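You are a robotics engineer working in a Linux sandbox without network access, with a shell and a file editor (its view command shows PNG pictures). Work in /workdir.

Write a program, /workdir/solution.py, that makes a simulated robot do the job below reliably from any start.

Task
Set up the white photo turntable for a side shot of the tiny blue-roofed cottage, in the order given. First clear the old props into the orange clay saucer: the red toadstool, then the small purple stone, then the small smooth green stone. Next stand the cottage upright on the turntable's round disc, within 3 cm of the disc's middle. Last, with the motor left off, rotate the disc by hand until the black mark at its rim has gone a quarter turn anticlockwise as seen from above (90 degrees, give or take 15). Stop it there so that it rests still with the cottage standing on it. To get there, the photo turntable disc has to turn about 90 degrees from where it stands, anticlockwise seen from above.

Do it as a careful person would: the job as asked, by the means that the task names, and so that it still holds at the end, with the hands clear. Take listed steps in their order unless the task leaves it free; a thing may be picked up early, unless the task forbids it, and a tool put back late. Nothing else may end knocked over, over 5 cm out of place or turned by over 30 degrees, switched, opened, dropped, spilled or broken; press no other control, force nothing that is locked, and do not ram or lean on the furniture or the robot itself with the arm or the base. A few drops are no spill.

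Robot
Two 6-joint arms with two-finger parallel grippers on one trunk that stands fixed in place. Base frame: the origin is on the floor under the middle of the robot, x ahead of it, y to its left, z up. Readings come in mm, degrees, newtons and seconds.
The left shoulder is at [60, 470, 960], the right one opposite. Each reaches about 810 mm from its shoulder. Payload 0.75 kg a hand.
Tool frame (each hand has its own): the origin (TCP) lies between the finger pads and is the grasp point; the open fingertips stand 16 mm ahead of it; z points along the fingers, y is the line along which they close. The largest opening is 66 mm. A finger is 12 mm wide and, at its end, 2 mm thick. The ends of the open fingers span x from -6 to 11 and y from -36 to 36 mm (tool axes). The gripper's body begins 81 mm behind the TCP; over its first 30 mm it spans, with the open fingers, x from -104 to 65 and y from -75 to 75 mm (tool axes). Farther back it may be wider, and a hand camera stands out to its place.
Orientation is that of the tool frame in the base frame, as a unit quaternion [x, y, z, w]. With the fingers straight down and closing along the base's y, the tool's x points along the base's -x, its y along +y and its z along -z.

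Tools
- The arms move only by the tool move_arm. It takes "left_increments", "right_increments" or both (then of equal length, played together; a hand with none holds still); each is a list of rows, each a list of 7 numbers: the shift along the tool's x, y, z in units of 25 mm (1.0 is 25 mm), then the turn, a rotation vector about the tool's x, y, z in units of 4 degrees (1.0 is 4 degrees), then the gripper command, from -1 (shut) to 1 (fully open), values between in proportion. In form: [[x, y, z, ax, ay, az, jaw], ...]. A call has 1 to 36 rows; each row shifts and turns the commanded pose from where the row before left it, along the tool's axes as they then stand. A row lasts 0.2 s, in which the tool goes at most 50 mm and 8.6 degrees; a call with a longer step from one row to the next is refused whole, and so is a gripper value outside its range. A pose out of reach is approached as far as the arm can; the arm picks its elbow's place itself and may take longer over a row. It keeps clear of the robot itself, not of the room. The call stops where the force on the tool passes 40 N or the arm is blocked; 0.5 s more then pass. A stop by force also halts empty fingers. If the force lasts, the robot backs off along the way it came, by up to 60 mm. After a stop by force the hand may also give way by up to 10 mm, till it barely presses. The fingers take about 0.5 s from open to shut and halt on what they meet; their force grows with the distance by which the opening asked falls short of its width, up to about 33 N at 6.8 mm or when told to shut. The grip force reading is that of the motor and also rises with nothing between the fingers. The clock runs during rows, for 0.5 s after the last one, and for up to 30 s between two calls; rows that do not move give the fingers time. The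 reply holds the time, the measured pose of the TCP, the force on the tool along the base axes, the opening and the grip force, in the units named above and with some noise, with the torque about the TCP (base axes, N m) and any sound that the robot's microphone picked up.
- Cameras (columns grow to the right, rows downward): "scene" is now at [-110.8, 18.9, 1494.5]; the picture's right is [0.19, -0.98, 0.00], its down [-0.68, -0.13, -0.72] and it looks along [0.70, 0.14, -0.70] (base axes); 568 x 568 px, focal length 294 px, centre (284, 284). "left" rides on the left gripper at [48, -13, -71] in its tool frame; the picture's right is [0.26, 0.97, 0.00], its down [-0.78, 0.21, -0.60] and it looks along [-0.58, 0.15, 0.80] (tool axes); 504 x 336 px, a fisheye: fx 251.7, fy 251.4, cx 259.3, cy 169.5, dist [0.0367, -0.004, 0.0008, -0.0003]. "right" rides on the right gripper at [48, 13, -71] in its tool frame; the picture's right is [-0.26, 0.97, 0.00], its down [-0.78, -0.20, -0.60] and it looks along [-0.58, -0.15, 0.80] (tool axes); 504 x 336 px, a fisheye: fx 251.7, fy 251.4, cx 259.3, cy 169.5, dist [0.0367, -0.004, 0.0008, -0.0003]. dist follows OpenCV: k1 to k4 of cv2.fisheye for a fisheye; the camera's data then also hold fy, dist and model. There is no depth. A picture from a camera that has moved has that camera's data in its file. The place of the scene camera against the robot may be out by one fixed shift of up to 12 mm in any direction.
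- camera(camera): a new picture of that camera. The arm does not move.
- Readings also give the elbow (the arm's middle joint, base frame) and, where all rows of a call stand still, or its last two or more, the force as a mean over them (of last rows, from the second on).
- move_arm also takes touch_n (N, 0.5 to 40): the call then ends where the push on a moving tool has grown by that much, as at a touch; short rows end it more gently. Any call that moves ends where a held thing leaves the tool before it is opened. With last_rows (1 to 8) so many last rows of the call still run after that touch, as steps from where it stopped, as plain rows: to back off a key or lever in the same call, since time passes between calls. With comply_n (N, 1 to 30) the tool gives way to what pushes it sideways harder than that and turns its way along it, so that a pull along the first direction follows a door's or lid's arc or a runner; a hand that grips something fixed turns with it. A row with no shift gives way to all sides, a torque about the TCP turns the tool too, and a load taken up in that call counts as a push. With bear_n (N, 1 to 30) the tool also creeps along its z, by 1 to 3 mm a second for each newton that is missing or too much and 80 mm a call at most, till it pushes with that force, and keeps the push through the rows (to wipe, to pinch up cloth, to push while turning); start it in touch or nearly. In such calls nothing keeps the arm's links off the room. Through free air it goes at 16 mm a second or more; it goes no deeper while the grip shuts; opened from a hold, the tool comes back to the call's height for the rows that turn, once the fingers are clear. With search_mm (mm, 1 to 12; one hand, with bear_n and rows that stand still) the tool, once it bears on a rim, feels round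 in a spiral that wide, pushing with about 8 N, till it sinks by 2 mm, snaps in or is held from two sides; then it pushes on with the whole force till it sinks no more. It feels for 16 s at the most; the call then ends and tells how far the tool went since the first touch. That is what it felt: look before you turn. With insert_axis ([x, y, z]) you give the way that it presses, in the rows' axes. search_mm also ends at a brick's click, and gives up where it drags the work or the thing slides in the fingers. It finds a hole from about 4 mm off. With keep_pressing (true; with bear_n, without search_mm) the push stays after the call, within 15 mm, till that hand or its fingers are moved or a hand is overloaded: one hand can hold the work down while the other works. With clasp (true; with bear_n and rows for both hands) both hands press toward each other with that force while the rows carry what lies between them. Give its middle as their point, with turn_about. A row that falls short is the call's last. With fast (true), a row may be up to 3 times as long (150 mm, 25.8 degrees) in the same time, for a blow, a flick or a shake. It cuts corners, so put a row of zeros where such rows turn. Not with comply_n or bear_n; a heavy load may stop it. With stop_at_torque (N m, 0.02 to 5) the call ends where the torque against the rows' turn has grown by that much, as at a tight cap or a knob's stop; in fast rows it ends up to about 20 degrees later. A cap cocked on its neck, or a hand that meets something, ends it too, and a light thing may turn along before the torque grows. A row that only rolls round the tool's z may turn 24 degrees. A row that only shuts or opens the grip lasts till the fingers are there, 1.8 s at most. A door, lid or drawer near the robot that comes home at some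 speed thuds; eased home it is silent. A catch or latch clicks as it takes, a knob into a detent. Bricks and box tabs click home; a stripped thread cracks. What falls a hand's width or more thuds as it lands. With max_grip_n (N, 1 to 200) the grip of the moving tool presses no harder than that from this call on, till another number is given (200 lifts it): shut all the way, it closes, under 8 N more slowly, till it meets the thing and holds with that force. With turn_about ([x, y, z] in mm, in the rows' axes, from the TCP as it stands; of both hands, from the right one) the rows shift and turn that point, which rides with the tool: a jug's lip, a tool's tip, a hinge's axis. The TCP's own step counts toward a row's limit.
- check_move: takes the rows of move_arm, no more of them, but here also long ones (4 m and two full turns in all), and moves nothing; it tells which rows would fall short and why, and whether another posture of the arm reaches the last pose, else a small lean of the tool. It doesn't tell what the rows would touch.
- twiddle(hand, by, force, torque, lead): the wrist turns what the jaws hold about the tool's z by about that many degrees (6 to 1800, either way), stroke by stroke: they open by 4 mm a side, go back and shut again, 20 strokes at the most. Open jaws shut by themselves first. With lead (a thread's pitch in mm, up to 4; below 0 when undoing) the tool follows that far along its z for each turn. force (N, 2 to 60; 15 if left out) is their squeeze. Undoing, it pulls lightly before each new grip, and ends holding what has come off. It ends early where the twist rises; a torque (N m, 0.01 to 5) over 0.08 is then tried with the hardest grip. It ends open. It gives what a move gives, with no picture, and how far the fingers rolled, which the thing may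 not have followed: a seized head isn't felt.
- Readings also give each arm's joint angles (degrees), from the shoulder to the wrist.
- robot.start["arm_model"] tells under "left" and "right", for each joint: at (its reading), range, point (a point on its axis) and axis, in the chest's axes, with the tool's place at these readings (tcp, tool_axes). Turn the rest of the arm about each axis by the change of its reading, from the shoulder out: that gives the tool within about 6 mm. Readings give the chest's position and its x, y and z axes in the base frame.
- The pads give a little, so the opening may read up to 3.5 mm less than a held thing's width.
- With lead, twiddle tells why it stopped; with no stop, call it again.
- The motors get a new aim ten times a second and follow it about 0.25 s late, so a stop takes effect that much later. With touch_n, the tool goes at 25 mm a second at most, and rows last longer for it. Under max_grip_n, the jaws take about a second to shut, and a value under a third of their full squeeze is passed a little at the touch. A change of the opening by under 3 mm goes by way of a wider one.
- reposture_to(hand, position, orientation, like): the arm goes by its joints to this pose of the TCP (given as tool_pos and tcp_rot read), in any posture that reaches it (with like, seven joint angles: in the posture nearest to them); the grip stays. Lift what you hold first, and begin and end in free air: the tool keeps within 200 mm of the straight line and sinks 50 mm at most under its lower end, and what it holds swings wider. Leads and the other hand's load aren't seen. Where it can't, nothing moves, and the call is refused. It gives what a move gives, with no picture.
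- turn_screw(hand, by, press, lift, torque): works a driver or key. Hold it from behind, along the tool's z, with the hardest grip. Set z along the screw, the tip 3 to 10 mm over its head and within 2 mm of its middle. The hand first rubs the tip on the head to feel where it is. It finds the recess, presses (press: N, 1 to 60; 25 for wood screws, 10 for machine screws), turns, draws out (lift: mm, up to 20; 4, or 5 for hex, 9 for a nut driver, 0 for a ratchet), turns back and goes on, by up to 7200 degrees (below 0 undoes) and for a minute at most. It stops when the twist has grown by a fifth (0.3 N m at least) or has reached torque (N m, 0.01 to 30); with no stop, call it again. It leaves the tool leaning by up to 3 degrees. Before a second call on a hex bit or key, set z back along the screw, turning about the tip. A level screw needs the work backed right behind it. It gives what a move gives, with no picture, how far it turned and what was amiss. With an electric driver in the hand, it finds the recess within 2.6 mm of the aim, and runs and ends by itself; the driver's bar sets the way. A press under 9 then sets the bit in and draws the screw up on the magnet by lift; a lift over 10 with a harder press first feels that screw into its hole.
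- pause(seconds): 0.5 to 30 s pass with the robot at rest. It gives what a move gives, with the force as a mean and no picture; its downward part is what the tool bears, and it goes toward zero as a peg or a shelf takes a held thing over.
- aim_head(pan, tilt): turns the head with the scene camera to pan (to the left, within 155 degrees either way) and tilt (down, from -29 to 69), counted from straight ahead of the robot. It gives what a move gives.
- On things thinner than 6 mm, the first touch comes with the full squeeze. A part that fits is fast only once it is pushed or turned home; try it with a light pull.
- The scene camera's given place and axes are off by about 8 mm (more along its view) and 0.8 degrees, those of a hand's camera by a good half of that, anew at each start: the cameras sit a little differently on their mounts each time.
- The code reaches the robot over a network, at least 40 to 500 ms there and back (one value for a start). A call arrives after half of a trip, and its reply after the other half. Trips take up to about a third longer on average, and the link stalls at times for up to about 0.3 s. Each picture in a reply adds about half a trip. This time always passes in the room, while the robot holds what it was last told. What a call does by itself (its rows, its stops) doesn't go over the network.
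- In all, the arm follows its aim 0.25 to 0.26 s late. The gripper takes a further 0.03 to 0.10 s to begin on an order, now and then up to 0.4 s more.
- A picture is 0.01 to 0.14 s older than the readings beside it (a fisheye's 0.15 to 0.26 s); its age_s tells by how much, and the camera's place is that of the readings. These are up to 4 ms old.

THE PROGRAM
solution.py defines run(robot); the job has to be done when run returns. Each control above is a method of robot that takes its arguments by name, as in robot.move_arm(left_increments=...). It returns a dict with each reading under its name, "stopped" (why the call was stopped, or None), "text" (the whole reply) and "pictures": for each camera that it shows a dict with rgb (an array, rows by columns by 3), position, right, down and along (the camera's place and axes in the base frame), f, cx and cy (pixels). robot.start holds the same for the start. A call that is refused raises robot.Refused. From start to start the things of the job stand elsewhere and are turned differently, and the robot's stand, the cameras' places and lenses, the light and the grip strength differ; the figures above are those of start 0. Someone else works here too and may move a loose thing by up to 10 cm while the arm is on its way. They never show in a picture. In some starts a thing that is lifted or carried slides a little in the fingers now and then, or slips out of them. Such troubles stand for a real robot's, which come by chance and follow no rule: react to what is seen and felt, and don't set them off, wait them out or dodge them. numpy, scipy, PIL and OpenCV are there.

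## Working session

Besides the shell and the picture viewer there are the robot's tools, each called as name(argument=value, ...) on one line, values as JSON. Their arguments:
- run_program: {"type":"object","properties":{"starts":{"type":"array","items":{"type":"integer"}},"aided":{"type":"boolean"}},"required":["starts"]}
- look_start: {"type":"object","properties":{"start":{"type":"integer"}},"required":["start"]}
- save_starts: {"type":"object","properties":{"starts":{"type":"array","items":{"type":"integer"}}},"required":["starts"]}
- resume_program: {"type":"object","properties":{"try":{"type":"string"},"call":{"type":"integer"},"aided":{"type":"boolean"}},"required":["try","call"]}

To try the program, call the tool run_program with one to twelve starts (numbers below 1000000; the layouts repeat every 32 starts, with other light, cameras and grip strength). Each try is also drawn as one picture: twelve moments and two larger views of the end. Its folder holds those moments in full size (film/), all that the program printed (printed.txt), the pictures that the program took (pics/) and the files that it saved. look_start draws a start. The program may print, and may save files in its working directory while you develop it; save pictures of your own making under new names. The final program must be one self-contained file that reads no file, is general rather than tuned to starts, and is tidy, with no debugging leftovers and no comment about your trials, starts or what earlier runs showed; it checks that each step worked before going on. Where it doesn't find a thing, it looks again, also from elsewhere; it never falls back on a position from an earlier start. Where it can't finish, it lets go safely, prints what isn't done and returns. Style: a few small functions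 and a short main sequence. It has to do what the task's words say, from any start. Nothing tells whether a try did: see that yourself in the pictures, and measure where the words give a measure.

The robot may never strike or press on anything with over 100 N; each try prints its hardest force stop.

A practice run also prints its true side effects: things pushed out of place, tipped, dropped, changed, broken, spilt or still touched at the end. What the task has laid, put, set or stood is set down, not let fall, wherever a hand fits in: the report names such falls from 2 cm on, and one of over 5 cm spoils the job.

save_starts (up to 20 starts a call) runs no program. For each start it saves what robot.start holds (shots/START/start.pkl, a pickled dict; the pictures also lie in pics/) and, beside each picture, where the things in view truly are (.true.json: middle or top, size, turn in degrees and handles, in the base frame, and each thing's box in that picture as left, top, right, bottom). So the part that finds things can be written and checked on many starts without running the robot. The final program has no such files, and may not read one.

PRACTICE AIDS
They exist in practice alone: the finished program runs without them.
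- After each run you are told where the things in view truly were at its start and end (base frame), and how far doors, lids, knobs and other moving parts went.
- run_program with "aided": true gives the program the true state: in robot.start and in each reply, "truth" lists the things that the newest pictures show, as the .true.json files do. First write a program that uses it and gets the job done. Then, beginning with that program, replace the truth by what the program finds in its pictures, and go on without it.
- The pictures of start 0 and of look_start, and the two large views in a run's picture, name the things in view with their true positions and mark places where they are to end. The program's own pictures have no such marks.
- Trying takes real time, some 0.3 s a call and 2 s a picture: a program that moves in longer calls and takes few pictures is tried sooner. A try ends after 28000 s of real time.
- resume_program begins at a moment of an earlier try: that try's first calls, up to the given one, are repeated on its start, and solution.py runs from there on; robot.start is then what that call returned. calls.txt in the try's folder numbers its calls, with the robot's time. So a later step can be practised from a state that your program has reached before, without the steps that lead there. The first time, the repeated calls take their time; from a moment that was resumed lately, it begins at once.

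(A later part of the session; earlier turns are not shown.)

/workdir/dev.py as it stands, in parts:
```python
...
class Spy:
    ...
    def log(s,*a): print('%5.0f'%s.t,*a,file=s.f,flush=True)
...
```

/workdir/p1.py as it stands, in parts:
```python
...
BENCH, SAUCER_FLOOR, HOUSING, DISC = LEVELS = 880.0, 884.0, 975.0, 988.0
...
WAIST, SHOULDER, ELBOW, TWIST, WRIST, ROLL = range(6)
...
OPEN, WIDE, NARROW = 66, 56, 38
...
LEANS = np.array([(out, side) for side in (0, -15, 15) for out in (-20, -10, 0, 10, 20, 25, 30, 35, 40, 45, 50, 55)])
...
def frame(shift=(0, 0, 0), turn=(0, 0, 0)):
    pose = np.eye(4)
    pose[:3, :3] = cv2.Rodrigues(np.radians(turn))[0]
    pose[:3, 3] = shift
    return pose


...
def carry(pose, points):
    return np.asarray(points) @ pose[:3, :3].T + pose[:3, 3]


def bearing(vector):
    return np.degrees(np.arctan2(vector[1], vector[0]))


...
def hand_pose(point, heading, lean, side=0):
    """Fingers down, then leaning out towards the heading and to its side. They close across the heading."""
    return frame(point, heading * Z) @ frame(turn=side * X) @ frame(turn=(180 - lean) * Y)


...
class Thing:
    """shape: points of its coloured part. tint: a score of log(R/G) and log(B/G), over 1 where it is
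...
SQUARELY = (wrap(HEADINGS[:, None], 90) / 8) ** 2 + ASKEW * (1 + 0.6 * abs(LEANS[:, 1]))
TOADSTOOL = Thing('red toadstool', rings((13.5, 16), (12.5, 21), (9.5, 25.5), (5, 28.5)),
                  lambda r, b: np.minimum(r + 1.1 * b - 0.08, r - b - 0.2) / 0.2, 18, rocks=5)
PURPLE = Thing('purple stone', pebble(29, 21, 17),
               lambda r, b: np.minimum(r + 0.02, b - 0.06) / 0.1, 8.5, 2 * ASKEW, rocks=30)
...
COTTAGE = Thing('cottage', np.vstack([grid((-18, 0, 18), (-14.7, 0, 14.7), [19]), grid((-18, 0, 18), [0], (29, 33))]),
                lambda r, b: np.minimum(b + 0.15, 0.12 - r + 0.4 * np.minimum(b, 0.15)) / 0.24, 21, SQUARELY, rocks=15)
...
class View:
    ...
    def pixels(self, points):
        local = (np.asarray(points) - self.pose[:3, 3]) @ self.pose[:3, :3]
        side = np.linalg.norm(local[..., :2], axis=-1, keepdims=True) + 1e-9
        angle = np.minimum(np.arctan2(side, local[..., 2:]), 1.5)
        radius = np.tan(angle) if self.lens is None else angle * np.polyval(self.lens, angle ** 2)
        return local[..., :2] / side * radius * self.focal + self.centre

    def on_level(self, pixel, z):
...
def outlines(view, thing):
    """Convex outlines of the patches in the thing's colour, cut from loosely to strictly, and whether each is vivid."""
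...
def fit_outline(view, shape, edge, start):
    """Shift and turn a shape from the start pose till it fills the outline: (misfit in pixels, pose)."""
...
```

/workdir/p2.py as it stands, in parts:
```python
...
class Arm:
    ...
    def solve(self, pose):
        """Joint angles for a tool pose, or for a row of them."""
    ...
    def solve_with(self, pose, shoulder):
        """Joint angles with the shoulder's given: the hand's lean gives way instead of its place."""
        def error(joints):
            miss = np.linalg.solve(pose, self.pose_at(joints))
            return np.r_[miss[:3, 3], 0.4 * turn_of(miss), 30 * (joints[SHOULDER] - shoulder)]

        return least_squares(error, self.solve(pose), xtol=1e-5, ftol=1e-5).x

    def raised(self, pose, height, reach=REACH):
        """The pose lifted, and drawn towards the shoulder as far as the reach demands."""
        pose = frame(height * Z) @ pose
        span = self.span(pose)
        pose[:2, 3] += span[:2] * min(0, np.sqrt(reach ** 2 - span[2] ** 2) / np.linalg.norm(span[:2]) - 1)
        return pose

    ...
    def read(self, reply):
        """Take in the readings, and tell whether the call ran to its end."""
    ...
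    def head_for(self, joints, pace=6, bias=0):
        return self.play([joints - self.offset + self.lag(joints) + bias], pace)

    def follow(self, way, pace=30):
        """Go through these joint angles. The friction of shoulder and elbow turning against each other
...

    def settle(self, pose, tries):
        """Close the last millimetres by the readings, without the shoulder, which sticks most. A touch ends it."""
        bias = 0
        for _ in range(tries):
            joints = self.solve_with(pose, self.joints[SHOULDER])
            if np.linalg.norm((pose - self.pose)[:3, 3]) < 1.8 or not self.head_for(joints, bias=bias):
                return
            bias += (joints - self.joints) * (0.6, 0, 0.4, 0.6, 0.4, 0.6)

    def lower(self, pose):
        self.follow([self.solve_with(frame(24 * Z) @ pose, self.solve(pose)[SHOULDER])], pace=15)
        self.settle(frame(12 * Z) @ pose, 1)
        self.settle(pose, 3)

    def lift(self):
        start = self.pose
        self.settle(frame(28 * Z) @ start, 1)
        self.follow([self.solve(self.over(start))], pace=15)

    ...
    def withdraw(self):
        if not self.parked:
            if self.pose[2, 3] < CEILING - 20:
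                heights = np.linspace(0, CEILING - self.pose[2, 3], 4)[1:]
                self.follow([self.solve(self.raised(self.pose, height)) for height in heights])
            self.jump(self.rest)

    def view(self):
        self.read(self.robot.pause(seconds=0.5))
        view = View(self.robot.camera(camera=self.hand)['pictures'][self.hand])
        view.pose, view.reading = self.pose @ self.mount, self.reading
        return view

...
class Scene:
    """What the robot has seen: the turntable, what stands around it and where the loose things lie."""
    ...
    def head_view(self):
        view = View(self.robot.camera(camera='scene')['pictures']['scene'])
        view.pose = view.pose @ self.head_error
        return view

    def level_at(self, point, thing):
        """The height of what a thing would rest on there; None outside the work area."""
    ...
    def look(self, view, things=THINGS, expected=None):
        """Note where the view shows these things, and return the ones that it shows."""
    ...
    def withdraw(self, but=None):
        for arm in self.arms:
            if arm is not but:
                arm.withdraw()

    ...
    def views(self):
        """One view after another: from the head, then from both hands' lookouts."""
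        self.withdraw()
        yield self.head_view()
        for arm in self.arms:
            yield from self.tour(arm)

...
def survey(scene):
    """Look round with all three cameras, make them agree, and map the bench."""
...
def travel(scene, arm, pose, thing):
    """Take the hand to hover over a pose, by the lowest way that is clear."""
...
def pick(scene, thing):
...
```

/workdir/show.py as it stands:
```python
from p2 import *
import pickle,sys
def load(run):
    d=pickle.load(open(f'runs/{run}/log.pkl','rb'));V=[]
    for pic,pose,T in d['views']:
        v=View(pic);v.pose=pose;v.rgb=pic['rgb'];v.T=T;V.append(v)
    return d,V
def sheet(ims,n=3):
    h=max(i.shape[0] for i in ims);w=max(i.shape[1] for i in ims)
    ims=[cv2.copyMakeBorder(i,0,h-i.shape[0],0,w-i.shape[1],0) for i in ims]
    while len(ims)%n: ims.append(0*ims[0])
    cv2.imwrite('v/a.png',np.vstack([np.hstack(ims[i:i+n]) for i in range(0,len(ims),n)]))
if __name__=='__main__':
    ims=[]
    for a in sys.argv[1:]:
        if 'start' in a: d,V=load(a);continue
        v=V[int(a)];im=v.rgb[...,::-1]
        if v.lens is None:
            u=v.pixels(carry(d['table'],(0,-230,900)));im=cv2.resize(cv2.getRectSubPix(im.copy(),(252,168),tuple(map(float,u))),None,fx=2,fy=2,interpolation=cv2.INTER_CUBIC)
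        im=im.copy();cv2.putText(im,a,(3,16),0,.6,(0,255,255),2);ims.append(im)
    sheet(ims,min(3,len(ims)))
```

```bash
cd /workdir && python - <<'EOF'
from show import *
d,V=load('010_start95')
for n in ('tiny cottage','clay toadstool','tumbled jade','tumbled amethyst'): print(V[-1].T[n]);print(V[3].T[n])
print(len(V))
EOF
grep -n -B8 -A14 "STOPPED" runs/010_start95/dev.txt | cut -c1-220
```

```text
{'name': 'tiny cottage', 'centre': [640.0, -244.0, 895.0], 'size': [36.0, 30.0, 37.0], 'yaw': -165.0, 'tilt': 81, 'foot_top_z': [877.0, 912.0]}
{'name': 'tiny cottage', 'centre': [632.0, -213.0, 898.0], 'size': [36.0, 30.0, 37.0], 'yaw': -175.0, 'tilt': 0, 'foot_top_z': [880.0, 917.0]}
{'name': 'clay toadstool', 'centre': [466.0, -99.0, 898.0], 'size': [28.0, 28.0, 29.0], 'yaw': 5.0, 'tilt': 0, 'foot_top_z': [884.0, 913.0]}
{'name': 'clay toadstool', 'centre': [670.0, 135.0, 1002.0], 'size': [28.0, 28.0, 29.0], 'yaw': -1.0, 'tilt': 0, 'foot_top_z': [988.0, 1017.0]}
{'name': 'tumbled jade', 'centre': [440.0, -108.0, 893.0], 'size': [34.0, 27.0, 18.0], 'yaw': -120.0, 'tilt': 0, 'foot_top_z': [884.0, 902.0]}
{'name': 'tumbled jade', 'centre': [484.0, -251.0, 889.0], 'size': [34.0, 27.0, 18.0], 'yaw': -62.0, 'tilt': 0, 'foot_top_z': [880.0, 898.0]}
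{'name': 'tumbled amethyst', 'centre': [441.0, -79.0, 893.0], 'size': [30.0, 21.0, 17.0], 'yaw': 125.0, 'tilt': 0, 'foot_top_z': [884.0, 901.0]}
{'name': 'tumbled amethyst', 'centre': [627.0, 191.0, 997.0], 'size': [30.0, 21.0, 17.0], 'yaw': -152.0, 'tilt': 0, 'foot_top_z': [988.0, 1005.0]}
100
65-  247    look 29
66-  251    look 30 cot[ 628. -216.  880.]20 red[459. -97. 884.]0
67-  251    plan cottage 12.6 right 90 [-20, -15] 25 [ 428. -183.  880.]
68-  270    look 31 cot[ 626. -208.  880.]4
69-  270    plan cottage 11.9 right 90 [0, -15] 15 [ 428. -183.  880.]
70-  282    look 32 cot[ 626. -207.  880.]3
71-  292    lower right err [-0.4  0.8  4.4] [-0.5  0.1  0.1] lag [ 0.  -1.1 -0.3  0.1 -0.4  0.1] F [-14.3, -7.7, -2.7]
72-  294    grip 0 37.4 19.3 [ 625.1 -201.7  906. ]
73:  297 STOPPED stopped in row 7 (right hand): the held thing left the tool; the commanded pose is now the measured one
74-  297 Trying again: the right arm stopped: stopped in row 7 (right hand): the held thing left the tool; the commanded pose is now the measured one
75-  299    grip 38 37.9 0.1 [ 625.7 -201.4  942.5]
76-  304       TRUE tiny cottage [640.0, -244.0, 895.0] -165.0 81
77-  304    look 33 sau[442. -93. 880.]0 red[458. -95. 884.]0 pur[438. -77. 884.]135 gre[ 433. -105.  884.]61
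78-  310    look 34
79-  314    look 35 red[459. -97. 884.]0
80-  318    look 36
81-  322    look 37 sau[441. -91. 880.]0 red[459. -96. 884.]0 pur[435. -78. 884.]-55 gre[ 432. -107.  884.]63
82-  326    look 38 sau[442. -91. 880.]0 red[460. -96. 884.]0 pur[435. -78. 884.]127 gre[ 432. -106.  884.]70
83-  331    look 39 sau[441. -92. 880.]0 red[459. -96. 884.]0 pur[435. -77. 884.]128 gre[ 432. -105.  884.]68
84-  340    look 40 sau[442. -94. 880.]0 red[458. -95. 884.]0 pur[435. -75. 884.]-45 gre[ 432. -104.  884.]69
85-  345    look 41 sau[443. -93. 880.]0 cot[ 636. -253.  880.]18 red[458. -94. 884.]0 pur[434. -74. 884.]134 gre[ 433. -104.  884.]59
86-  345    plan cottage 13.5 right 270 [35, 15] 33 [ 428. -183.  880.]
87-  345    ways [63. 68. 73. 76.]
```

```bash
cd /workdir && python - <<'EOF'
s=open('p2.py').read()
a=s.index("    def settle");b=s.index("    def lift")
s=s[:a]+'''    def settle(self, pose, tries):
        """Close the last millimetres by the readings, without the shoulder, which sticks most. False if a touch ends it."""
        bias = 0
        for _ in range(tries):
            if np.linalg.norm((pose - self.pose)[:3, 3]) > 1.8:
                joints = self.solve_with(pose, self.joints[SHOULDER])
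                if not self.head_for(joints, bias=bias) or self.pose[2, 3] > pose[2, 3] + 8:
                    return False
                bias += (joints - self.joints) * (0.6, 0, 0.4, 0.6, 0.4, 0.6)
        return True

    def lower(self, pose):
        self.follow([self.solve_with(frame(24 * Z) @ pose, self.solve(pose)[SHOULDER])], pace=15)
        if self.settle(frame(12 * Z) @ pose, 1):
            self.settle(pose, 3)

'''+s[b:]
open('p2.py','w').write(s)
EOF
cat > solution.py <<'EOF'
import sys; sys.path.insert(0,'/workdir')
import dev
from p2 import *
def main(robot):
    rng=np.random.default_rng(int(abs(robot.start['left_tool_pos'][0])*10))
    scene=Scene(robot);survey(scene)
    for thing in (TOADSTOOL,COTTAGE,PURPLE):
        arm,grip=pick(scene,thing)
        spot=carry(scene.table,(rng.uniform(-60,0),rng.uniform(-290,-250),BENCH))
        h=bearing(spot-arm.shoulder);z=rng.uniform(60,150)
        pose=arm.raised(hand_pose(spot+z*Z,h,LEANS[grip[1]][0]+(rng.uniform(-45,-30) if thing is COTTAGE else 0)),0)
        travel(scene,arm,frame((0,0,-60))@pose,thing);robot.log('DROP',thing.name,arm.pose[:3,3])
        arm.grip(WIDE);scene.withdraw();scene.head_view()
    for v in scene.views(): scene.look(v)
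def run(robot): dev.run(robot,main)
EOF
```

```text
(no output)
```

run_program(starts=[160,162,166,169], aided=true)

```text
start 160: the program ran to its end; ended at 256 s after 148 calls; force stops 0; side effects: cottage tipped; toadstool was dropped, not set down; cottage was dropped, not set down; tiny cottage was let fall 8 cm into its place; picture: runs/015_start160/film.png
truly, at the start (base frame, mm): clay toadstool middle [464.0, 146.0, 1002.0], turned 28.0 degrees; clay saucer middle [370.0, -28.0, 889.0], turned -2.0 degrees; tumbled amethyst middle [491.0, 279.0, 997.0], turned -55.0 degrees; tumbled jade middle [385.0, -129.0, 889.0], turned 180.0 degrees; tiny cottage middle [470.0, -35.0, 898.0], turned -2.0 degrees; turntable disc top [490.0, 220.0, 988.0], turned -90.0 degrees; photo turntable disc middle [490.0, 220.0, 982.0], turned to 0.0 degrees (shut 0.0, open 360.0); clip jar clip middle [374.0, -504.0, 1047.0], turned to 0.0 degrees (shut 0.0, open 150.0); clip jar lid middle [429.0, -504.0, 1052.0], turned to -0.0 degrees (shut 0.0, open 220.0); clip jar lid middle [429.0, -344.0, 1052.0], turned to -0.0 degrees (shut 0.0, open 220.0); clip jar middle [430.0, -504.0, 962.0], turned -90.0 degrees; photo turntable switch middle [327.0, 320.0, 932.0], turned to 0.0 degrees (shut 0.0, open 90.0); small spray bottle trigger middle [539.0, -564.0, 1060.0], turned to -0.0 degrees (shut 0.0, open 20.0); clip jar middle [430.0, -344.0, 962.0], turned -90.0 degrees; small spray bottle middle [570.0, -564.0, 992.0], turned 0.0 degrees; moss cushion middle [559.0, -350.0, 893.0]
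truly, at the end (base frame, mm): clay toadstool middle [437.0, -17.0, 894.0], turned 52.0 degrees; clay saucer middle [370.0, -29.0, 889.0], turned -2.0 degrees; tumbled amethyst middle [384.0, 18.0, 889.0], turned -40.0 degrees; tumbled jade middle [385.0, -129.0, 889.0], turned 180.0 degrees; tiny cottage middle [444.0, 20.0, 895.0], turned 4.0 degrees; turntable disc top [490.0, 220.0, 988.0], turned -90.0 degrees; photo turntable disc middle [490.0, 220.0, 982.0], turned to 0.1 degrees (shut 0.0, open 360.0); clip jar clip middle [374.0, -344.0, 1047.0], turned to 0.0 degrees (shut 0.0, open 150.0); clip jar lid middle [429.0, -344.0, 1052.0], turned to -0.0 degrees (shut 0.0, open 220.0); clip jar middle [430.0, -344.0, 962.0], turned -90.0 degrees; twine reel crank middle [440.0, 680.0, 1045.0], turned to -0.0 degrees (shut 0.0, open 360.0); clip jar clip middle [374.0, -504.0, 1047.0], turned to 0.0 degrees (shut 0.0, open 150.0); clip jar lid middle [429.0, -504.0, 1052.0], turned to -0.0 degrees (shut 0.0, open 220.0); moss cushion middle [560.0, -250.0, 893.0]; clip jar middle [430.0, -504.0, 962.0], turned -90.0 degrees; moss cushion middle [559.0, -350.0, 893.0]
truly, parts that move: photo turntable disc turns from 0 (shut) to 360 (open) degrees: 0 at the start, 0 to 0.1 on the way, 0.1 at the end; clip jar clip turns from 0 (shut) to 150 (open) degrees: 0 at the start, 0 to 0 on the way, 0 at the end; clip jar lid turns from 0 (shut) to 220 (open) degrees: -0 at the start, -0 to -0 on the way, -0 at the end; clip jar lid turns from 0 (shut) to 220 (open) degrees: -0 at the start, -0 to -0 on the way, -0 at the end; photo turntable switch turns from 0 (shut) to 90 (open) degrees: 0 at the start, 0 to 0 on the way, 0 at the end; small spray bottle trigger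 turns from 0 (shut) to 20 (open) degrees: -0 at the start, -0 to -0 on the way, -0 at the end; twine reel crank turns from 0 (shut) to 360 (open) degrees: -0 at the start, -0 to -0 on the way, -0 at the end; tampers drawer slides from 0 (shut) to 270 (open) mm: 0 at the start, 0 to 0 on the way, 0 at the end

start 162: the program ran to its end; ended at 234 s after 141 calls; force stops 0; side effects: cottage broken; cottage was dropped, not set down; toadstool was dropped, not set down; tiny cottage was let fall 6090 cm into its place; picture: runs/015_start162/film.png
truly, at the start (base frame, mm): clay toadstool middle [545.0, 248.0, 1002.0], turned 47.0 degrees; clay saucer middle [397.0, -112.0, 889.0], turned -168.0 degrees; tumbled amethyst middle [569.0, 177.0, 997.0], turned -30.0 degrees; tumbled jade middle [524.0, -245.0, 889.0], turned -38.0 degrees; tiny cottage middle [510.0, -126.0, 898.0], turned -133.0 degrees; turntable disc top [540.0, 220.0, 988.0], turned -90.0 degrees; photo turntable disc middle [540.0, 220.0, 982.0], turned to -0.0 degrees (shut 0.0, open 360.0); twine reel crank middle [490.0, 680.0, 1045.0], turned to -0.0 degrees (shut 0.0, open 360.0); clip jar lid middle [480.0, -357.0, 1052.0], turned to -0.0 degrees (shut 0.0, open 220.0); fern leaf middle [420.0, 800.0, 881.0], turned -180.0 degrees; clip jar middle [480.0, -357.0, 962.0], turned -90.0 degrees; photo turntable switch middle [377.0, 320.0, 932.0], turned to 0.0 degrees (shut 0.0, open 90.0); fern leaf middle [560.0, 800.0, 881.0], turned -180.0 degrees
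truly, at the end (base frame, mm): clay toadstool middle [483.0, 0.0, 894.0], turned 59.0 degrees; clay saucer middle [397.0, -112.0, 889.0], turned -168.0 degrees; tumbled amethyst middle [449.0, 22.0, 889.0], turned -57.0 degrees; tumbled jade middle [524.0, -245.0, 889.0], turned -38.0 degrees; tiny cottage middle [-9029.0, 106096.0, -59986.0], turned 124.0 degrees; turntable disc top [540.0, 220.0, 988.0], turned -89.0 degrees; photo turntable disc middle [540.0, 220.0, 982.0], turned to 0.9 degrees (shut 0.0, open 360.0); clip jar clip middle [424.0, -357.0, 1047.0], turned to 0.0 degrees (shut 0.0, open 150.0); clip jar lid middle [480.0, -357.0, 1052.0], turned to -0.0 degrees (shut 0.0, open 220.0); clip jar middle [480.0, -357.0, 962.0], turned -90.0 degrees; twine reel crank middle [490.0, 680.0, 1045.0], turned to -0.0 degrees (shut 0.0, open 360.0); clip jar clip middle [424.0, -517.0, 1047.0], turned to 0.0 degrees (shut 0.0, open 150.0); clip jar lid middle [480.0, -517.0, 1052.0], turned to -0.0 degrees (shut 0.0, open 220.0); moss cushion middle [610.0, -249.0, 893.0]; moss cushion middle [609.0, -350.0, 893.0]; clip jar middle [480.0, -517.0, 962.0], turned -90.0 degrees
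truly, parts that move: photo turntable disc turns from 0 (shut) to 360 (open) degrees: -0 at the start, -0 to 0.9 on the way, 0.9 at the end; twine reel crank turns from 0 (shut) to 360 (open) degrees: -0 at the start, -0 to -0 on the way, -0 at the end; clip jar lid turns from 0 (shut) to 220 (open) degrees: -0 at the start, -0 to -0 on the way, -0 at the end; photo turntable switch turns from 0 (shut) to 90 (open) degrees: 0 at the start, 0 to 0 on the way, 0 at the end; clip jar lid turns from 0 (shut) to 220 (open) degrees: -0 at the start, -0 to -0 on the way, -0 at the end; small spray bottle trigger turns from 0 (shut) to 20 (open) degrees: -0 at the start, -0 to -0 on the way, -0 at the end; clip jar lid turns from 0 (shut) to 220 (open) degrees: -0 at the start, -0 to -0 on the way, -0 at the end; clip jar clip turns from 0 (shut) to 150 (open) degrees: 0 at the start, 0 to 0 on the way, 0 at the end

start 166: the program ran to its end; ended at 233 s after 148 calls; force stops 0; side effects: toadstool was dropped, not set down; cottage was dropped, not set down; tiny cottage was let fall 5 cm into its place; picture: runs/015_start166/film.png
truly, at the start (base frame, mm): clay toadstool middle [577.0, 316.0, 1002.0], turned -73.0 degrees; clay saucer middle [453.0, 38.0, 889.0], turned -164.0 degrees; tumbled amethyst middle [465.0, 372.0, 997.0], turned 7.0 degrees; tumbled jade middle [475.0, -80.0, 889.0], turned 19.0 degrees; tiny cottage middle [551.0, 30.0, 898.0], turned -142.0 degrees; turntable disc top [540.0, 320.0, 988.0], turned -90.0 degrees; photo turntable disc middle [540.0, 320.0, 982.0], turned to 0.0 degrees (shut 0.0, open 360.0); clip jar clip middle [424.0, -413.0, 1047.0], turned to 0.0 degrees (shut 0.0, open 150.0); clip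 jar lid middle [479.0, -413.0, 1052.0], turned to -0.0 degrees (shut 0.0, open 220.0); clip jar clip middle [424.0, -253.0, 1047.0], turned to 0.0 degrees (shut 0.0, open 150.0); clip jar middle [480.0, -413.0, 962.0], turned -90.0 degrees; clip jar lid middle [479.0, -253.0, 1052.0], turned to -0.0 degrees (shut 0.0, open 220.0); small spray bottle trigger middle [589.0, -473.0, 1060.0], turned to -0.0 degrees (shut 0.0, open 20.0); photo turntable switch middle [377.0, 420.0, 932.0], turned to 0.0 degrees (shut 0.0, open 90.0); clip jar middle [480.0, -253.0, 962.0], turned -90.0 degrees; small spray bottle middle [620.0, -473.0, 992.0], turned 0.0 degrees
truly, at the end (base frame, mm): clay toadstool middle [392.0, 92.0, 892.0], turned -2.0 degrees; clay saucer middle [453.0, 37.0, 889.0], turned -164.0 degrees; tumbled amethyst middle [445.0, 98.0, 890.0], turned -35.0 degrees; tumbled jade middle [475.0, -80.0, 889.0], turned 19.0 degrees; tiny cottage middle [507.0, 125.0, 902.0], turned 1.0 degrees; turntable disc top [540.0, 320.0, 988.0], turned -90.0 degrees; photo turntable disc middle [540.0, 320.0, 982.0], turned to -0.1 degrees (shut 0.0, open 360.0); clip jar clip middle [424.0, -253.0, 1047.0], turned to 0.0 degrees (shut 0.0, open 150.0); clip jar lid middle [479.0, -253.0, 1052.0], turned to -0.0 degrees (shut 0.0, open 220.0); clip jar middle [480.0, -253.0, 962.0], turned -90.0 degrees; clip jar clip middle [424.0, -413.0, 1047.0], turned to 0.0 degrees (shut 0.0, open 150.0); clip jar lid middle [479.0, -413.0, 1052.0], turned to -0.0 degrees (shut 0.0, open 220.0); moss cushion middle [610.0, -150.0, 893.0]; clip jar middle [480.0, -413.0, 962.0], turned -90.0 degrees; twine reel crank middle [490.0, 780.0, 1045.0], turned to -0.0 degrees (shut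 0.0, open 360.0); moss cushion middle [609.0, -250.0, 893.0]
truly, parts that move: photo turntable disc turns from 0 (shut) to 360 (open) degrees: 0 at the start, -0.1 to 0 on the way, -0.1 at the end; clip jar clip turns from 0 (shut) to 150 (open) degrees: 0 at the start, 0 to 0 on the way, 0 at the end; clip jar lid turns from 0 (shut) to 220 (open) degrees: -0 at the start, -0 to -0 on the way, -0 at the end; clip jar clip turns from 0 (shut) to 150 (open) degrees: 0 at the start, 0 to 0 on the way, 0 at the end; clip jar lid turns from 0 (shut) to 220 (open) degrees: -0 at the start, -0 to -0 on the way, -0 at the end; small spray bottle trigger turns from 0 (shut) to 20 (open) degrees: -0 at the start, -0 to -0 on the way, -0 at the end; photo turntable switch turns from 0 (shut) to 90 (open) degrees: 0 at the start, 0 to 0 on the way, 0 at the end; twine reel crank turns from 0 (shut) to 360 (open) degrees: -0 at the start, -0 to -0 on the way, -0 at the end

start 169: the program ran to its end; ended at 280 s after 140 calls; force stops 0; side effects: cottage tipped; toadstool was dropped, not set down; tiny cottage was let fall 4 cm into its place; picture: runs/015_start169/film.png
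truly, at the start (base frame, mm): clay toadstool middle [565.0, 262.0, 1002.0], turned -135.0 degrees; clay saucer middle [349.0, -37.0, 889.0], turned -69.0 degrees; tumbled amethyst middle [510.0, 194.0, 997.0], turned 87.0 degrees; tumbled jade middle [345.0, -200.0, 889.0], turned -51.0 degrees; tiny cottage middle [448.0, -83.0, 898.0], turned -1.0 degrees; turntable disc top [490.0, 220.0, 988.0], turned -90.0 degrees; photo turntable disc middle [490.0, 220.0, 982.0], turned to 0.0 degrees (shut 0.0, open 360.0); twine reel crank middle [440.0, 680.0, 1045.0], turned to -0.0 degrees (shut 0.0, open 360.0); clip jar clip middle [374.0, -338.0, 1047.0], turned to 0.0 degrees (shut 0.0, open 150.0); clip jar lid middle [429.0, -338.0, 1052.0], turned to -0.0 degrees (shut 0.0, open 220.0); fern leaf middle [370.0, 800.0, 881.0], turned -180.0 degrees; clip jar middle [430.0, -338.0, 962.0], turned -90.0 degrees; flower press crank middle [461.0, 1000.0, 1108.0], turned to 0.0 degrees (shut 0.0, open 720.0); fern leaf middle [510.0, 800.0, 881.0], turned 180.0 degrees; moss cushion middle [560.0, -250.0, 893.0]; photo turntable switch middle [327.0, 320.0, 932.0], turned to 0.0 degrees (shut 0.0, open 90.0)
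truly, at the end (base frame, mm): clay toadstool middle [433.0, 11.0, 894.0], turned -77.0 degrees; clay saucer middle [346.0, -40.0, 889.0], turned -70.0 degrees; tumbled amethyst middle [410.0, 27.0, 889.0], turned 167.0 degrees; tumbled jade middle [345.0, -200.0, 889.0], turned -51.0 degrees; tiny cottage middle [347.0, 22.0, 895.0], turned -1.0 degrees; turntable disc top [490.0, 220.0, 988.0], turned -79.0 degrees; photo turntable disc middle [490.0, 220.0, 982.0], turned to 11.2 degrees (shut 0.0, open 360.0); clip jar clip middle [374.0, -338.0, 1047.0], turned to 0.0 degrees (shut 0.0, open 150.0); clip jar lid middle [429.0, -338.0, 1052.0], turned to -0.0 degrees (shut 0.0, open 220.0); clip jar middle [430.0, -338.0, 962.0], turned -90.0 degrees; twine reel crank middle [440.0, 680.0, 1045.0], turned to -0.0 degrees (shut 0.0, open 360.0); clip jar clip middle [374.0, -498.0, 1047.0], turned to 0.0 degrees (shut 0.0, open 150.0); clip jar lid middle [429.0, -498.0, 1052.0], turned to -0.0 degrees (shut 0.0, open 220.0); moss cushion middle [560.0, -250.0, 893.0]; clip jar middle [430.0, -498.0, 962.0], turned -90.0 degrees; moss cushion middle [559.0, -350.0, 893.0]
truly, parts that move: photo turntable disc turns from 0 (shut) to 360 (open) degrees: 0 at the start, 0 to 11.2 on the way, 11.2 at the end; twine reel crank turns from 0 (shut) to 360 (open) degrees: -0 at the start, -0 to -0 on the way, -0 at the end; clip jar clip turns from 0 (shut) to 150 (open) degrees: 0 at the start, 0 to 0 on the way, 0 at the end; clip jar lid turns from 0 (shut) to 220 (open) degrees: -0 at the start, -0 to -0 on the way, -0 at the end; flower press crank turns from 0 (shut) to 720 (open) degrees: 0 at the start, 0 to 0 on the way, 0 at the end; photo turntable switch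 turns from 0 (shut) to 90 (open) degrees: 0 at the start, 0 to 0 on the way, 0 at the end; clip jar clip turns from 0 (shut) to 150 (open) degrees: 0 at the start, 0 to 0 on the way, 0 at the end; clip jar lid turns from 0 (shut) to 220 (open) degrees: -0 at the start, -0 to -0 on the way, -0 at the end
```

```bash
cd /workdir && for s in 160 162 166 169; do echo == $s; grep -A7 "DROP" runs/015_start$s/dev.txt | grep -E "DROP|TEXT|TRUE (clay toad|tiny|tumbled am)" | cut -c1-150; done; python - <<'EOF'
from t19 import *
ims=[]
for s in 160,162,166,169:
    d,V=load(f'015_start{s}')
    for v in V[-12:-11]+V[-8:-2]:
        c=np.mean([v.T[n]['centre'] for n in ('clay toadstool','tiny cottage') if v.T[n]['centre'][2]>0],0)
        k=1 if v.lens is not None else 2
        if v is V[-5]: continue
        ims.append(cv2.resize(cv2.getRectSubPix(v.rgb[...,::-1].copy(),(160//k,160//k),tuple(map(float,np.clip(v.pixels(c),0,v.size-1)))),(240,240),interpolation=cv2.INTER_CUBIC))
sheet(ims,6)
EOF
```

```text
== 160
  113 DROP red toadstool [426.3  11.3 982.8]
  121       TRUE clay toadstool [421.0, 9.0, 894.0] 3.0 0
  152 DROP cottage [411.5  34.2 993.5]
  160       TRUE clay toadstool [437.0, -17.0, 894.0] 52.0 0
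  160       TRUE tiny cottage [444.0, 20.0, 895.0] 4.0 84
  188 DROP purple stone [399.3   6.9 947.3]
  196       TRUE tumbled amethyst [384.0, 18.0, 889.0] -40.0 0
== 162
  100 DROP red toadstool [ 479.3    3.7 1027.6]
  107       TRUE clay toadstool [483.0, 0.0, 894.0] 59.0 0
  107       TRUE tumbled amethyst [569.0, 177.0, 997.0] -29.0 0
  141 DROP cottage [ 407.3 -169.5 1019.1]
  143 TEXT heard: crash, thud, thud
  146 TEXT right hand out of reach, approached as far as the arm can: row 1 (row 1: joint 5 at its end (1 is at the shoulder); short by 11.0 mm and 0.
  148       TRUE tiny cottage [-9029.0, 106096.0, -59986.0] 124.0 42
  173 DROP purple stone [ 444.4   25.  1023.7]
  175 TEXT heard: thud
  180       TRUE tumbled amethyst [449.0, 22.0, 889.0] -57.0 0
== 166
   97 DROP red toadstool [ 486.    80.  1014.9]
  105       TRUE clay toadstool [410.0, 98.0, 890.0] -141.0 86
  131 DROP cottage [438.9  97.4 961.2]
  139       TRUE clay toadstool [392.0, 92.0, 892.0] -2.0 78
  139       TRUE tiny cottage [507.0, 125.0, 902.0] 1.0 21
  168 DROP purple stone [464.7  81.  981. ]
  176       TRUE tumbled amethyst [445.0, 98.0, 890.0] -35.0 89
== 169
  119 DROP red toadstool [ 414.5   22.9 1022.2]
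  121 TEXT heard: thud
  128       TRUE clay toadstool [411.0, 24.0, 894.0] -158.0 0
  160 DROP cottage [392.3  27.3 954.8]
  170       TRUE clay toadstool [416.0, 22.0, 894.0] -155.0 0
  170       TRUE tiny cottage [347.0, 22.0, 895.0] -1.0 84
  201 DROP purple stone [ 405.7    4.  1003.8]
  211       TRUE clay toadstool [433.0, 11.0, 894.0] -77.0 0
  211       TRUE tumbled amethyst [410.0, 27.0, 889.0] 167.0 0
```

View /workdir/v/a.png

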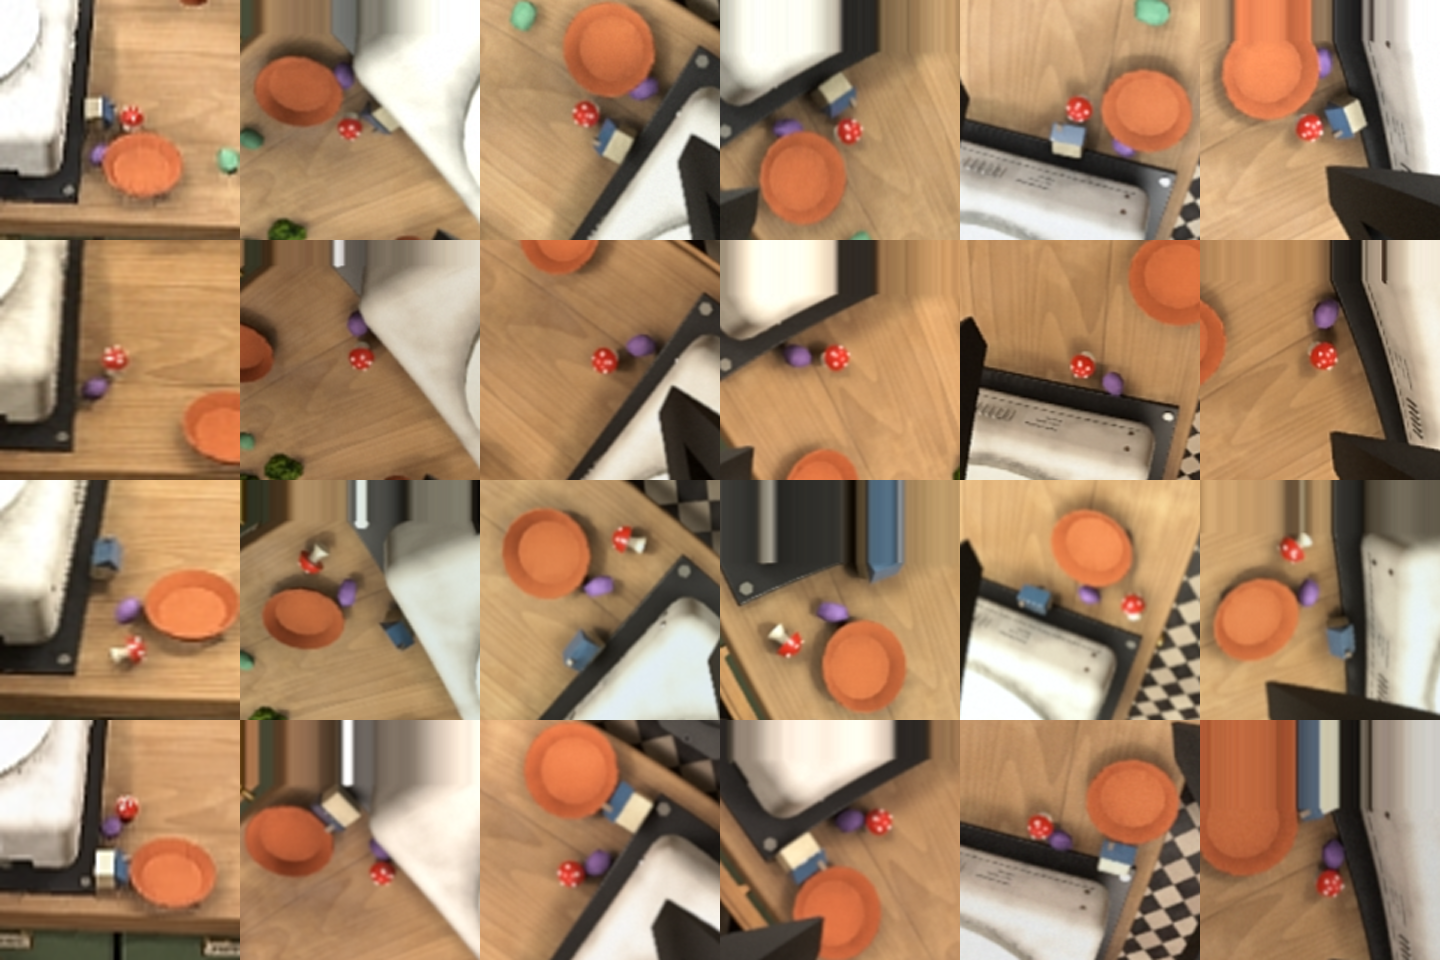

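```bash
cd /workdir && for s in 160 166 169; do echo == $s; grep look runs/015_start$s/dev.txt | tail -12 | sed -E 's/(sau|gre)\[[^]]*\]-?[0-9]+//g; s/  +/ /g'; done
```

```text
== 160
 196 look 22 red[442. -12. 880.]0 cot[448. 11. 880.]8 pur[392. 26. 880.]166
 203 look 23
 207 look 24 
 211 look 25 red[442. -18. 880.]0 
 216 look 26 red[442. -13. 880.]0 pur[390. 22. 880.]-24
 220 look 27 red[442. -12. 880.]0 cot[451. 11. 880.]8 pur[390. 24. 880.]-27
 226 look 28 red[441. -13. 880.]0 cot[450. 11. 880.]9 pur[389. 24. 880.]154
 236 look 29 cot[448. 21. 880.]-167 red[442. -13. 880.]0 
 240 look 30 red[442. -12. 880.]0 cot[449. 21. 880.]8 pur[390. 29. 880.]-21
 246 look 31 cot[447. 23. 880.]-172 red[441. -12. 880.]0 
 251 look 32
 255 look 33 red[442. -12. 880.]0 cot[446. 20. 880.]-169 pur[390. 32. 880.]-23
== 166
 176 look 22 cot[509. 129. 880.]5 pur[443. 100. 880.]157
 183 look 23
 187 look 24 
 190 look 25 
 194 look 26 cot[506. 125. 880.]2 pur[442. 97. 880.]137
 199 look 27 cot[505. 127. 880.]1 pur[442. 99. 880.]143
 204 look 28 cot[507. 130. 880.]-178 pur[442. 100. 880.]148
 214 look 29 red[387. 88. 880.]0 cot[506. 129. 880.]-4 pur[443. 106. 880.]0
 218 look 30 red[389. 88. 880.]0 cot[505. 127. 880.]-177 pur[442. 104. 880.]-2
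 224 look 31 red[387. 88. 880.]0 cot[507. 130. 880.]4 pur[443. 101. 880.]152
 229 look 32
 233 look 33 red[387. 89. 880.]0 cot[499. 127. 880.]81 pur[442. 105. 880.]-20
== 169
 211 look 21 red[429. 11. 880.]0 cot[348. 11. 880.]9 pur[415. 26. 880.]134
 220 look 22
 225 look 23 
 229 look 24 
 234 look 25 red[433. 11. 880.]0 
 239 look 26 red[434. 11. 880.]0 cot[348. 8. 880.]0 pur[413. 26. 880.]156
 246 look 27 red[433. 11. 880.]0 cot[347. 8. 880.]2 pur[413. 26. 880.]-25
 257 look 28 red[432. 11. 880.]0 pur[413. 29. 880.]154
 262 look 29 red[433. 11. 880.]0 cot[348. 20. 880.]0 pur[411. 28. 880.]170
 269 look 30 red[433. 12. 880.]0 pur[413. 28. 880.]-27
 275 look 31
 279 look 32 red[432. 12. 880.]0 cot[347. 23. 880.]-178 pur[411. 29. 880.]154
```

```bash
cd /workdir && cat > t27.py <<'EOF'
from t19 import *
import p1
def fallen(thing,yaw,tilt,foot):
    turn=frame(turn=tilt*Y)@frame(turn=yaw*Z)@frame(-21*Z)
    shape=carry(turn,thing.shape);h=-carry(turn,np.vstack([thing.shape,thing.shape*(foot,foot,0)]))[:,2].min()
    return Thing(thing.name,shape+h*Z,thing.tint,h,SQUARELY)
F={'up':COTTAGE,'wall':fallen(COTTAGE,90,83,.87),'gable':fallen(COTTAGE,0,84,.87),'roof':fallen(COTTAGE,90,136,.87)}
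def m2(view,thing,level_at):
    for (edge, vivid), level in product(outlines(view, thing), LEVELS):
        inside = edge[((edge > 1) & (edge < view.size - 2)).all(axis=1)]
        foot = view.on_level(edge.mean(axis=0), level + thing.middle[2])
        foot[2], sight = level, foot - view.pose[:3, 3]
        plain = len(inside) > 0.55 * len(edge) and sight[2] < -0.3 * np.linalg.norm(sight)
        if plain and vivid and level_at(foot, thing) == level:
            area = ConvexHull(view.pixels(COTTAGE.shape + foot)).volume
            guesses = [(thing.shape, yaw, 0) for yaw in range(0,180 if thing is COTTAGE else 360,60)]
            if thing is COTTAGE: guesses += [(thing.shape[thing.shape[:, 1] >= 0], bearing(sight) + yaw, 0.15) for yaw in (60, 120)]
            for shape, yaw, doubt in guesses if 0.25 < cv2.contourArea(edge) / area < 1.7 else ():
                misfit, pose = fit_outline(view, shape, inside[::len(inside) // 90 + 1], frame(foot, yaw * Z))
                yield (doubt + misfit / (0.45 + 0.035 * np.sqrt(area))), pose
if __name__=='__main__':
  for a in sys.argv[1:]:
    run,i0=a.split(':');i0=int(i0);d,V=load(run)
    class R: start=d['start']
    sc=Scene(R);sc.table=d['table'];T=V[i0+3].T['tiny cottage'];print(run,T['centre'],T['yaw'],T['tilt'])
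    for i in range(i0,min(i0+12,len(V))):
        s=''
        for n,f in F.items():
            db,p=min([*m2(V[i],f,sc.level_at),(2,None)],key=lambda m:m[0])
            if p is not None: s+=' | %s %.2f %3.0f %3.0f %4.0f'%(n,db,*(p[:2,3]-T['centre'][:2]),bearing(p[:,0]))
        if s: print('  ',i,s)
EOF
python t27.py 015_start160:22 015_start169:21 010_start95:33 014_start141:3 014_start140:3
```

```text
015_start160 [444.0, 20.0, 895.0] 4.0 84
   22  | up 0.48   4  -9    9 | wall 0.38   8  -6   98 | gable 0.31   6  -2  -34 | roof 0.31  19  -1   93
   27  | up 0.71   7  -9    8 | wall 0.43   6  -0  -81 | gable 0.69   3  -1  -91 | roof 0.52  13  -5   95
   28  | up 0.73   6  -9   10 | wall 0.41   6   0  -82 | gable 0.52   2   0  -87 | roof 0.50  16  -4   95
   29  | up 0.60   4   1 -167 | wall 0.45  12   4  104 | gable 1.00   6   1   77 | roof 0.68  16  15  -67
   30  | up 0.46   5   1    8 | wall 0.44   6   2  -82 | gable 1.21   5  -1   87 | roof 0.76   9  10  -78
   31  | up 0.55   3   3 -173 | wall 0.50   6   1  -83 | gable 0.78   3  -6  101 | roof 0.64  14   4  -73
   33  | up 0.63   2   0 -169 | wall 0.70   5   2  -80 | gable 0.79   3   1   85 | roof 0.76   8   8   93
015_start169 [347.0, 22.0, 895.0] -1.0 84
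   21  | up 0.41   3 -12    6 | wall 0.40   5  -1  -84 | gable 0.29   1  -3  -52 | roof 0.44  15  -4   95
   26  | up 0.42   1 -14    1 | wall 0.29   2 -11   91 | gable 0.95   1  -8  100 | roof 0.55   4  -9   90
   27  | up 0.62   0 -14    2 | wall 0.42   2  -4  -88 | gable 0.85  -2  -5  -93 | roof 0.60   6  -9   87
   29  | up 0.44   1  -2    1 | wall 0.32   1  -3   92 | gable 1.19  -1  -4   94 | roof 0.56  -1   7  -87
   32  | up 0.28   0   1 -179 | wall 0.18   0   0  -89 | gable 1.34  -4  12 -141 | roof 0.51   2  11  -90
010_start95 [640.0, -244.0, 895.0] -165.0 81
   40  | up 0.96  -5 -10   25 | wall 0.86   0   1  -60 | gable 0.98  -7  -5  -29 | roof 0.82  10  -1  110
   41  | up 0.76  -4  -9   19 | wall 0.60  -5   1  -70 | gable 0.58  -8   0  -76 | roof 0.60   4  -2  105
014_start141 [556.0, -287.0, 898.0] -29.0 0
   4  | up 0.60  -6  -8  -53 | wall 0.63  -5 -12   43 | gable 0.94 -11   3   37 | roof 0.64  13 -38   89
   5  | up 0.56  -6  -7  -35 | wall 0.52   5 -20 -121 | gable 1.08   3 -24 -120 | roof 0.57   9 -39   56
   6  | up 0.80  -4  -4  -34 | wall 0.81  -2  -8   63 | gable 1.09   6 -14    1 | roof 0.64  19 -25   60
   7  | up 0.59  -5  -7  -30 | wall 0.74  14 -13 -124 | gable 0.78  14 -14 -127 | roof 0.69  17 -25   58
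   8  | up 0.53  -5  -6  151 | wall 0.77  17 -12 -120 | gable 0.75 -13   0   45 | roof 0.72  22 -24   53
   9  | up 0.38  -5  -6  -25 | wall 0.46  -3  -6 -119 | gable 1.12  -4  -8   34 | roof 0.65  15  -5 -116
   10  | up 0.41  -6  -5  149 | wall 0.63  -3 -13   60 | gable 0.87  -8  -8   46 | roof 0.47   2  -5   59
   11  | up 0.32  -6  -6  150 | wall 0.98  -4  -6 -124 | gable 0.73  -5  -6    5 | roof 0.65   9 -11   54
   12  | up 0.25  -4  -6  150 | wall 1.14  -2  -4 -129 | gable 0.61  -3  -6  -18 | roof 0.78  13 -13   51
   13  | up 0.45  -6  -6  153 | wall 0.60   1 -10   64 | gable 0.94  -5  -8   37 | roof 0.66  11  -5 -120
   14  | up 0.47  -4  -5  148 | wall 0.84   3 -11 -153 | gable 0.64  -2  -7  -20 | roof 0.62  13 -14   33
014_start140 [585.0, 84.0, 898.0] -114.0 0
   3  | up 0.30  -1  -4   65 | wall 0.27   7 -10  -16 | gable 0.58 -10   6  -69 | roof 0.46  16 -18  156
   5  | up 1.15   0  -8   41 | wall 1.07   6 -17  -50 | gable 1.38   9 -23  -81 | roof 0.97  13 -30  130
   6  | up 0.38  -1  -3   65 | wall 0.32   8 -10  -18 | gable 1.44  13 -11  -32 | roof 0.52  21 -14  155
   9  | up 0.46  -3   0   58 | wall 0.60   4  14  -22 | gable 1.07   5  12  -21 | roof 0.69  17  21  147
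   10  | up 0.50  -2  -0   67 | wall 0.70  -1   0  158 | gable 0.90  -2   1   28 | roof 0.73  11  17  153
   11  | up 0.27   1  -2   65 | wall 0.54   8   5  -19 | gable 1.38 -10  -1  163 | roof 0.68  24  10  162
   12  | up 0.40   0   0   63 | wall 0.65   8   9  -16 | gable 1.48  12   8  -19 | roof 0.50  25  18  162
   13  | up 0.44  -0  -0   66 | wall 0.73   0   1  159 | gable 0.95  -1   2   34 | roof 0.62  10  14  -15
```

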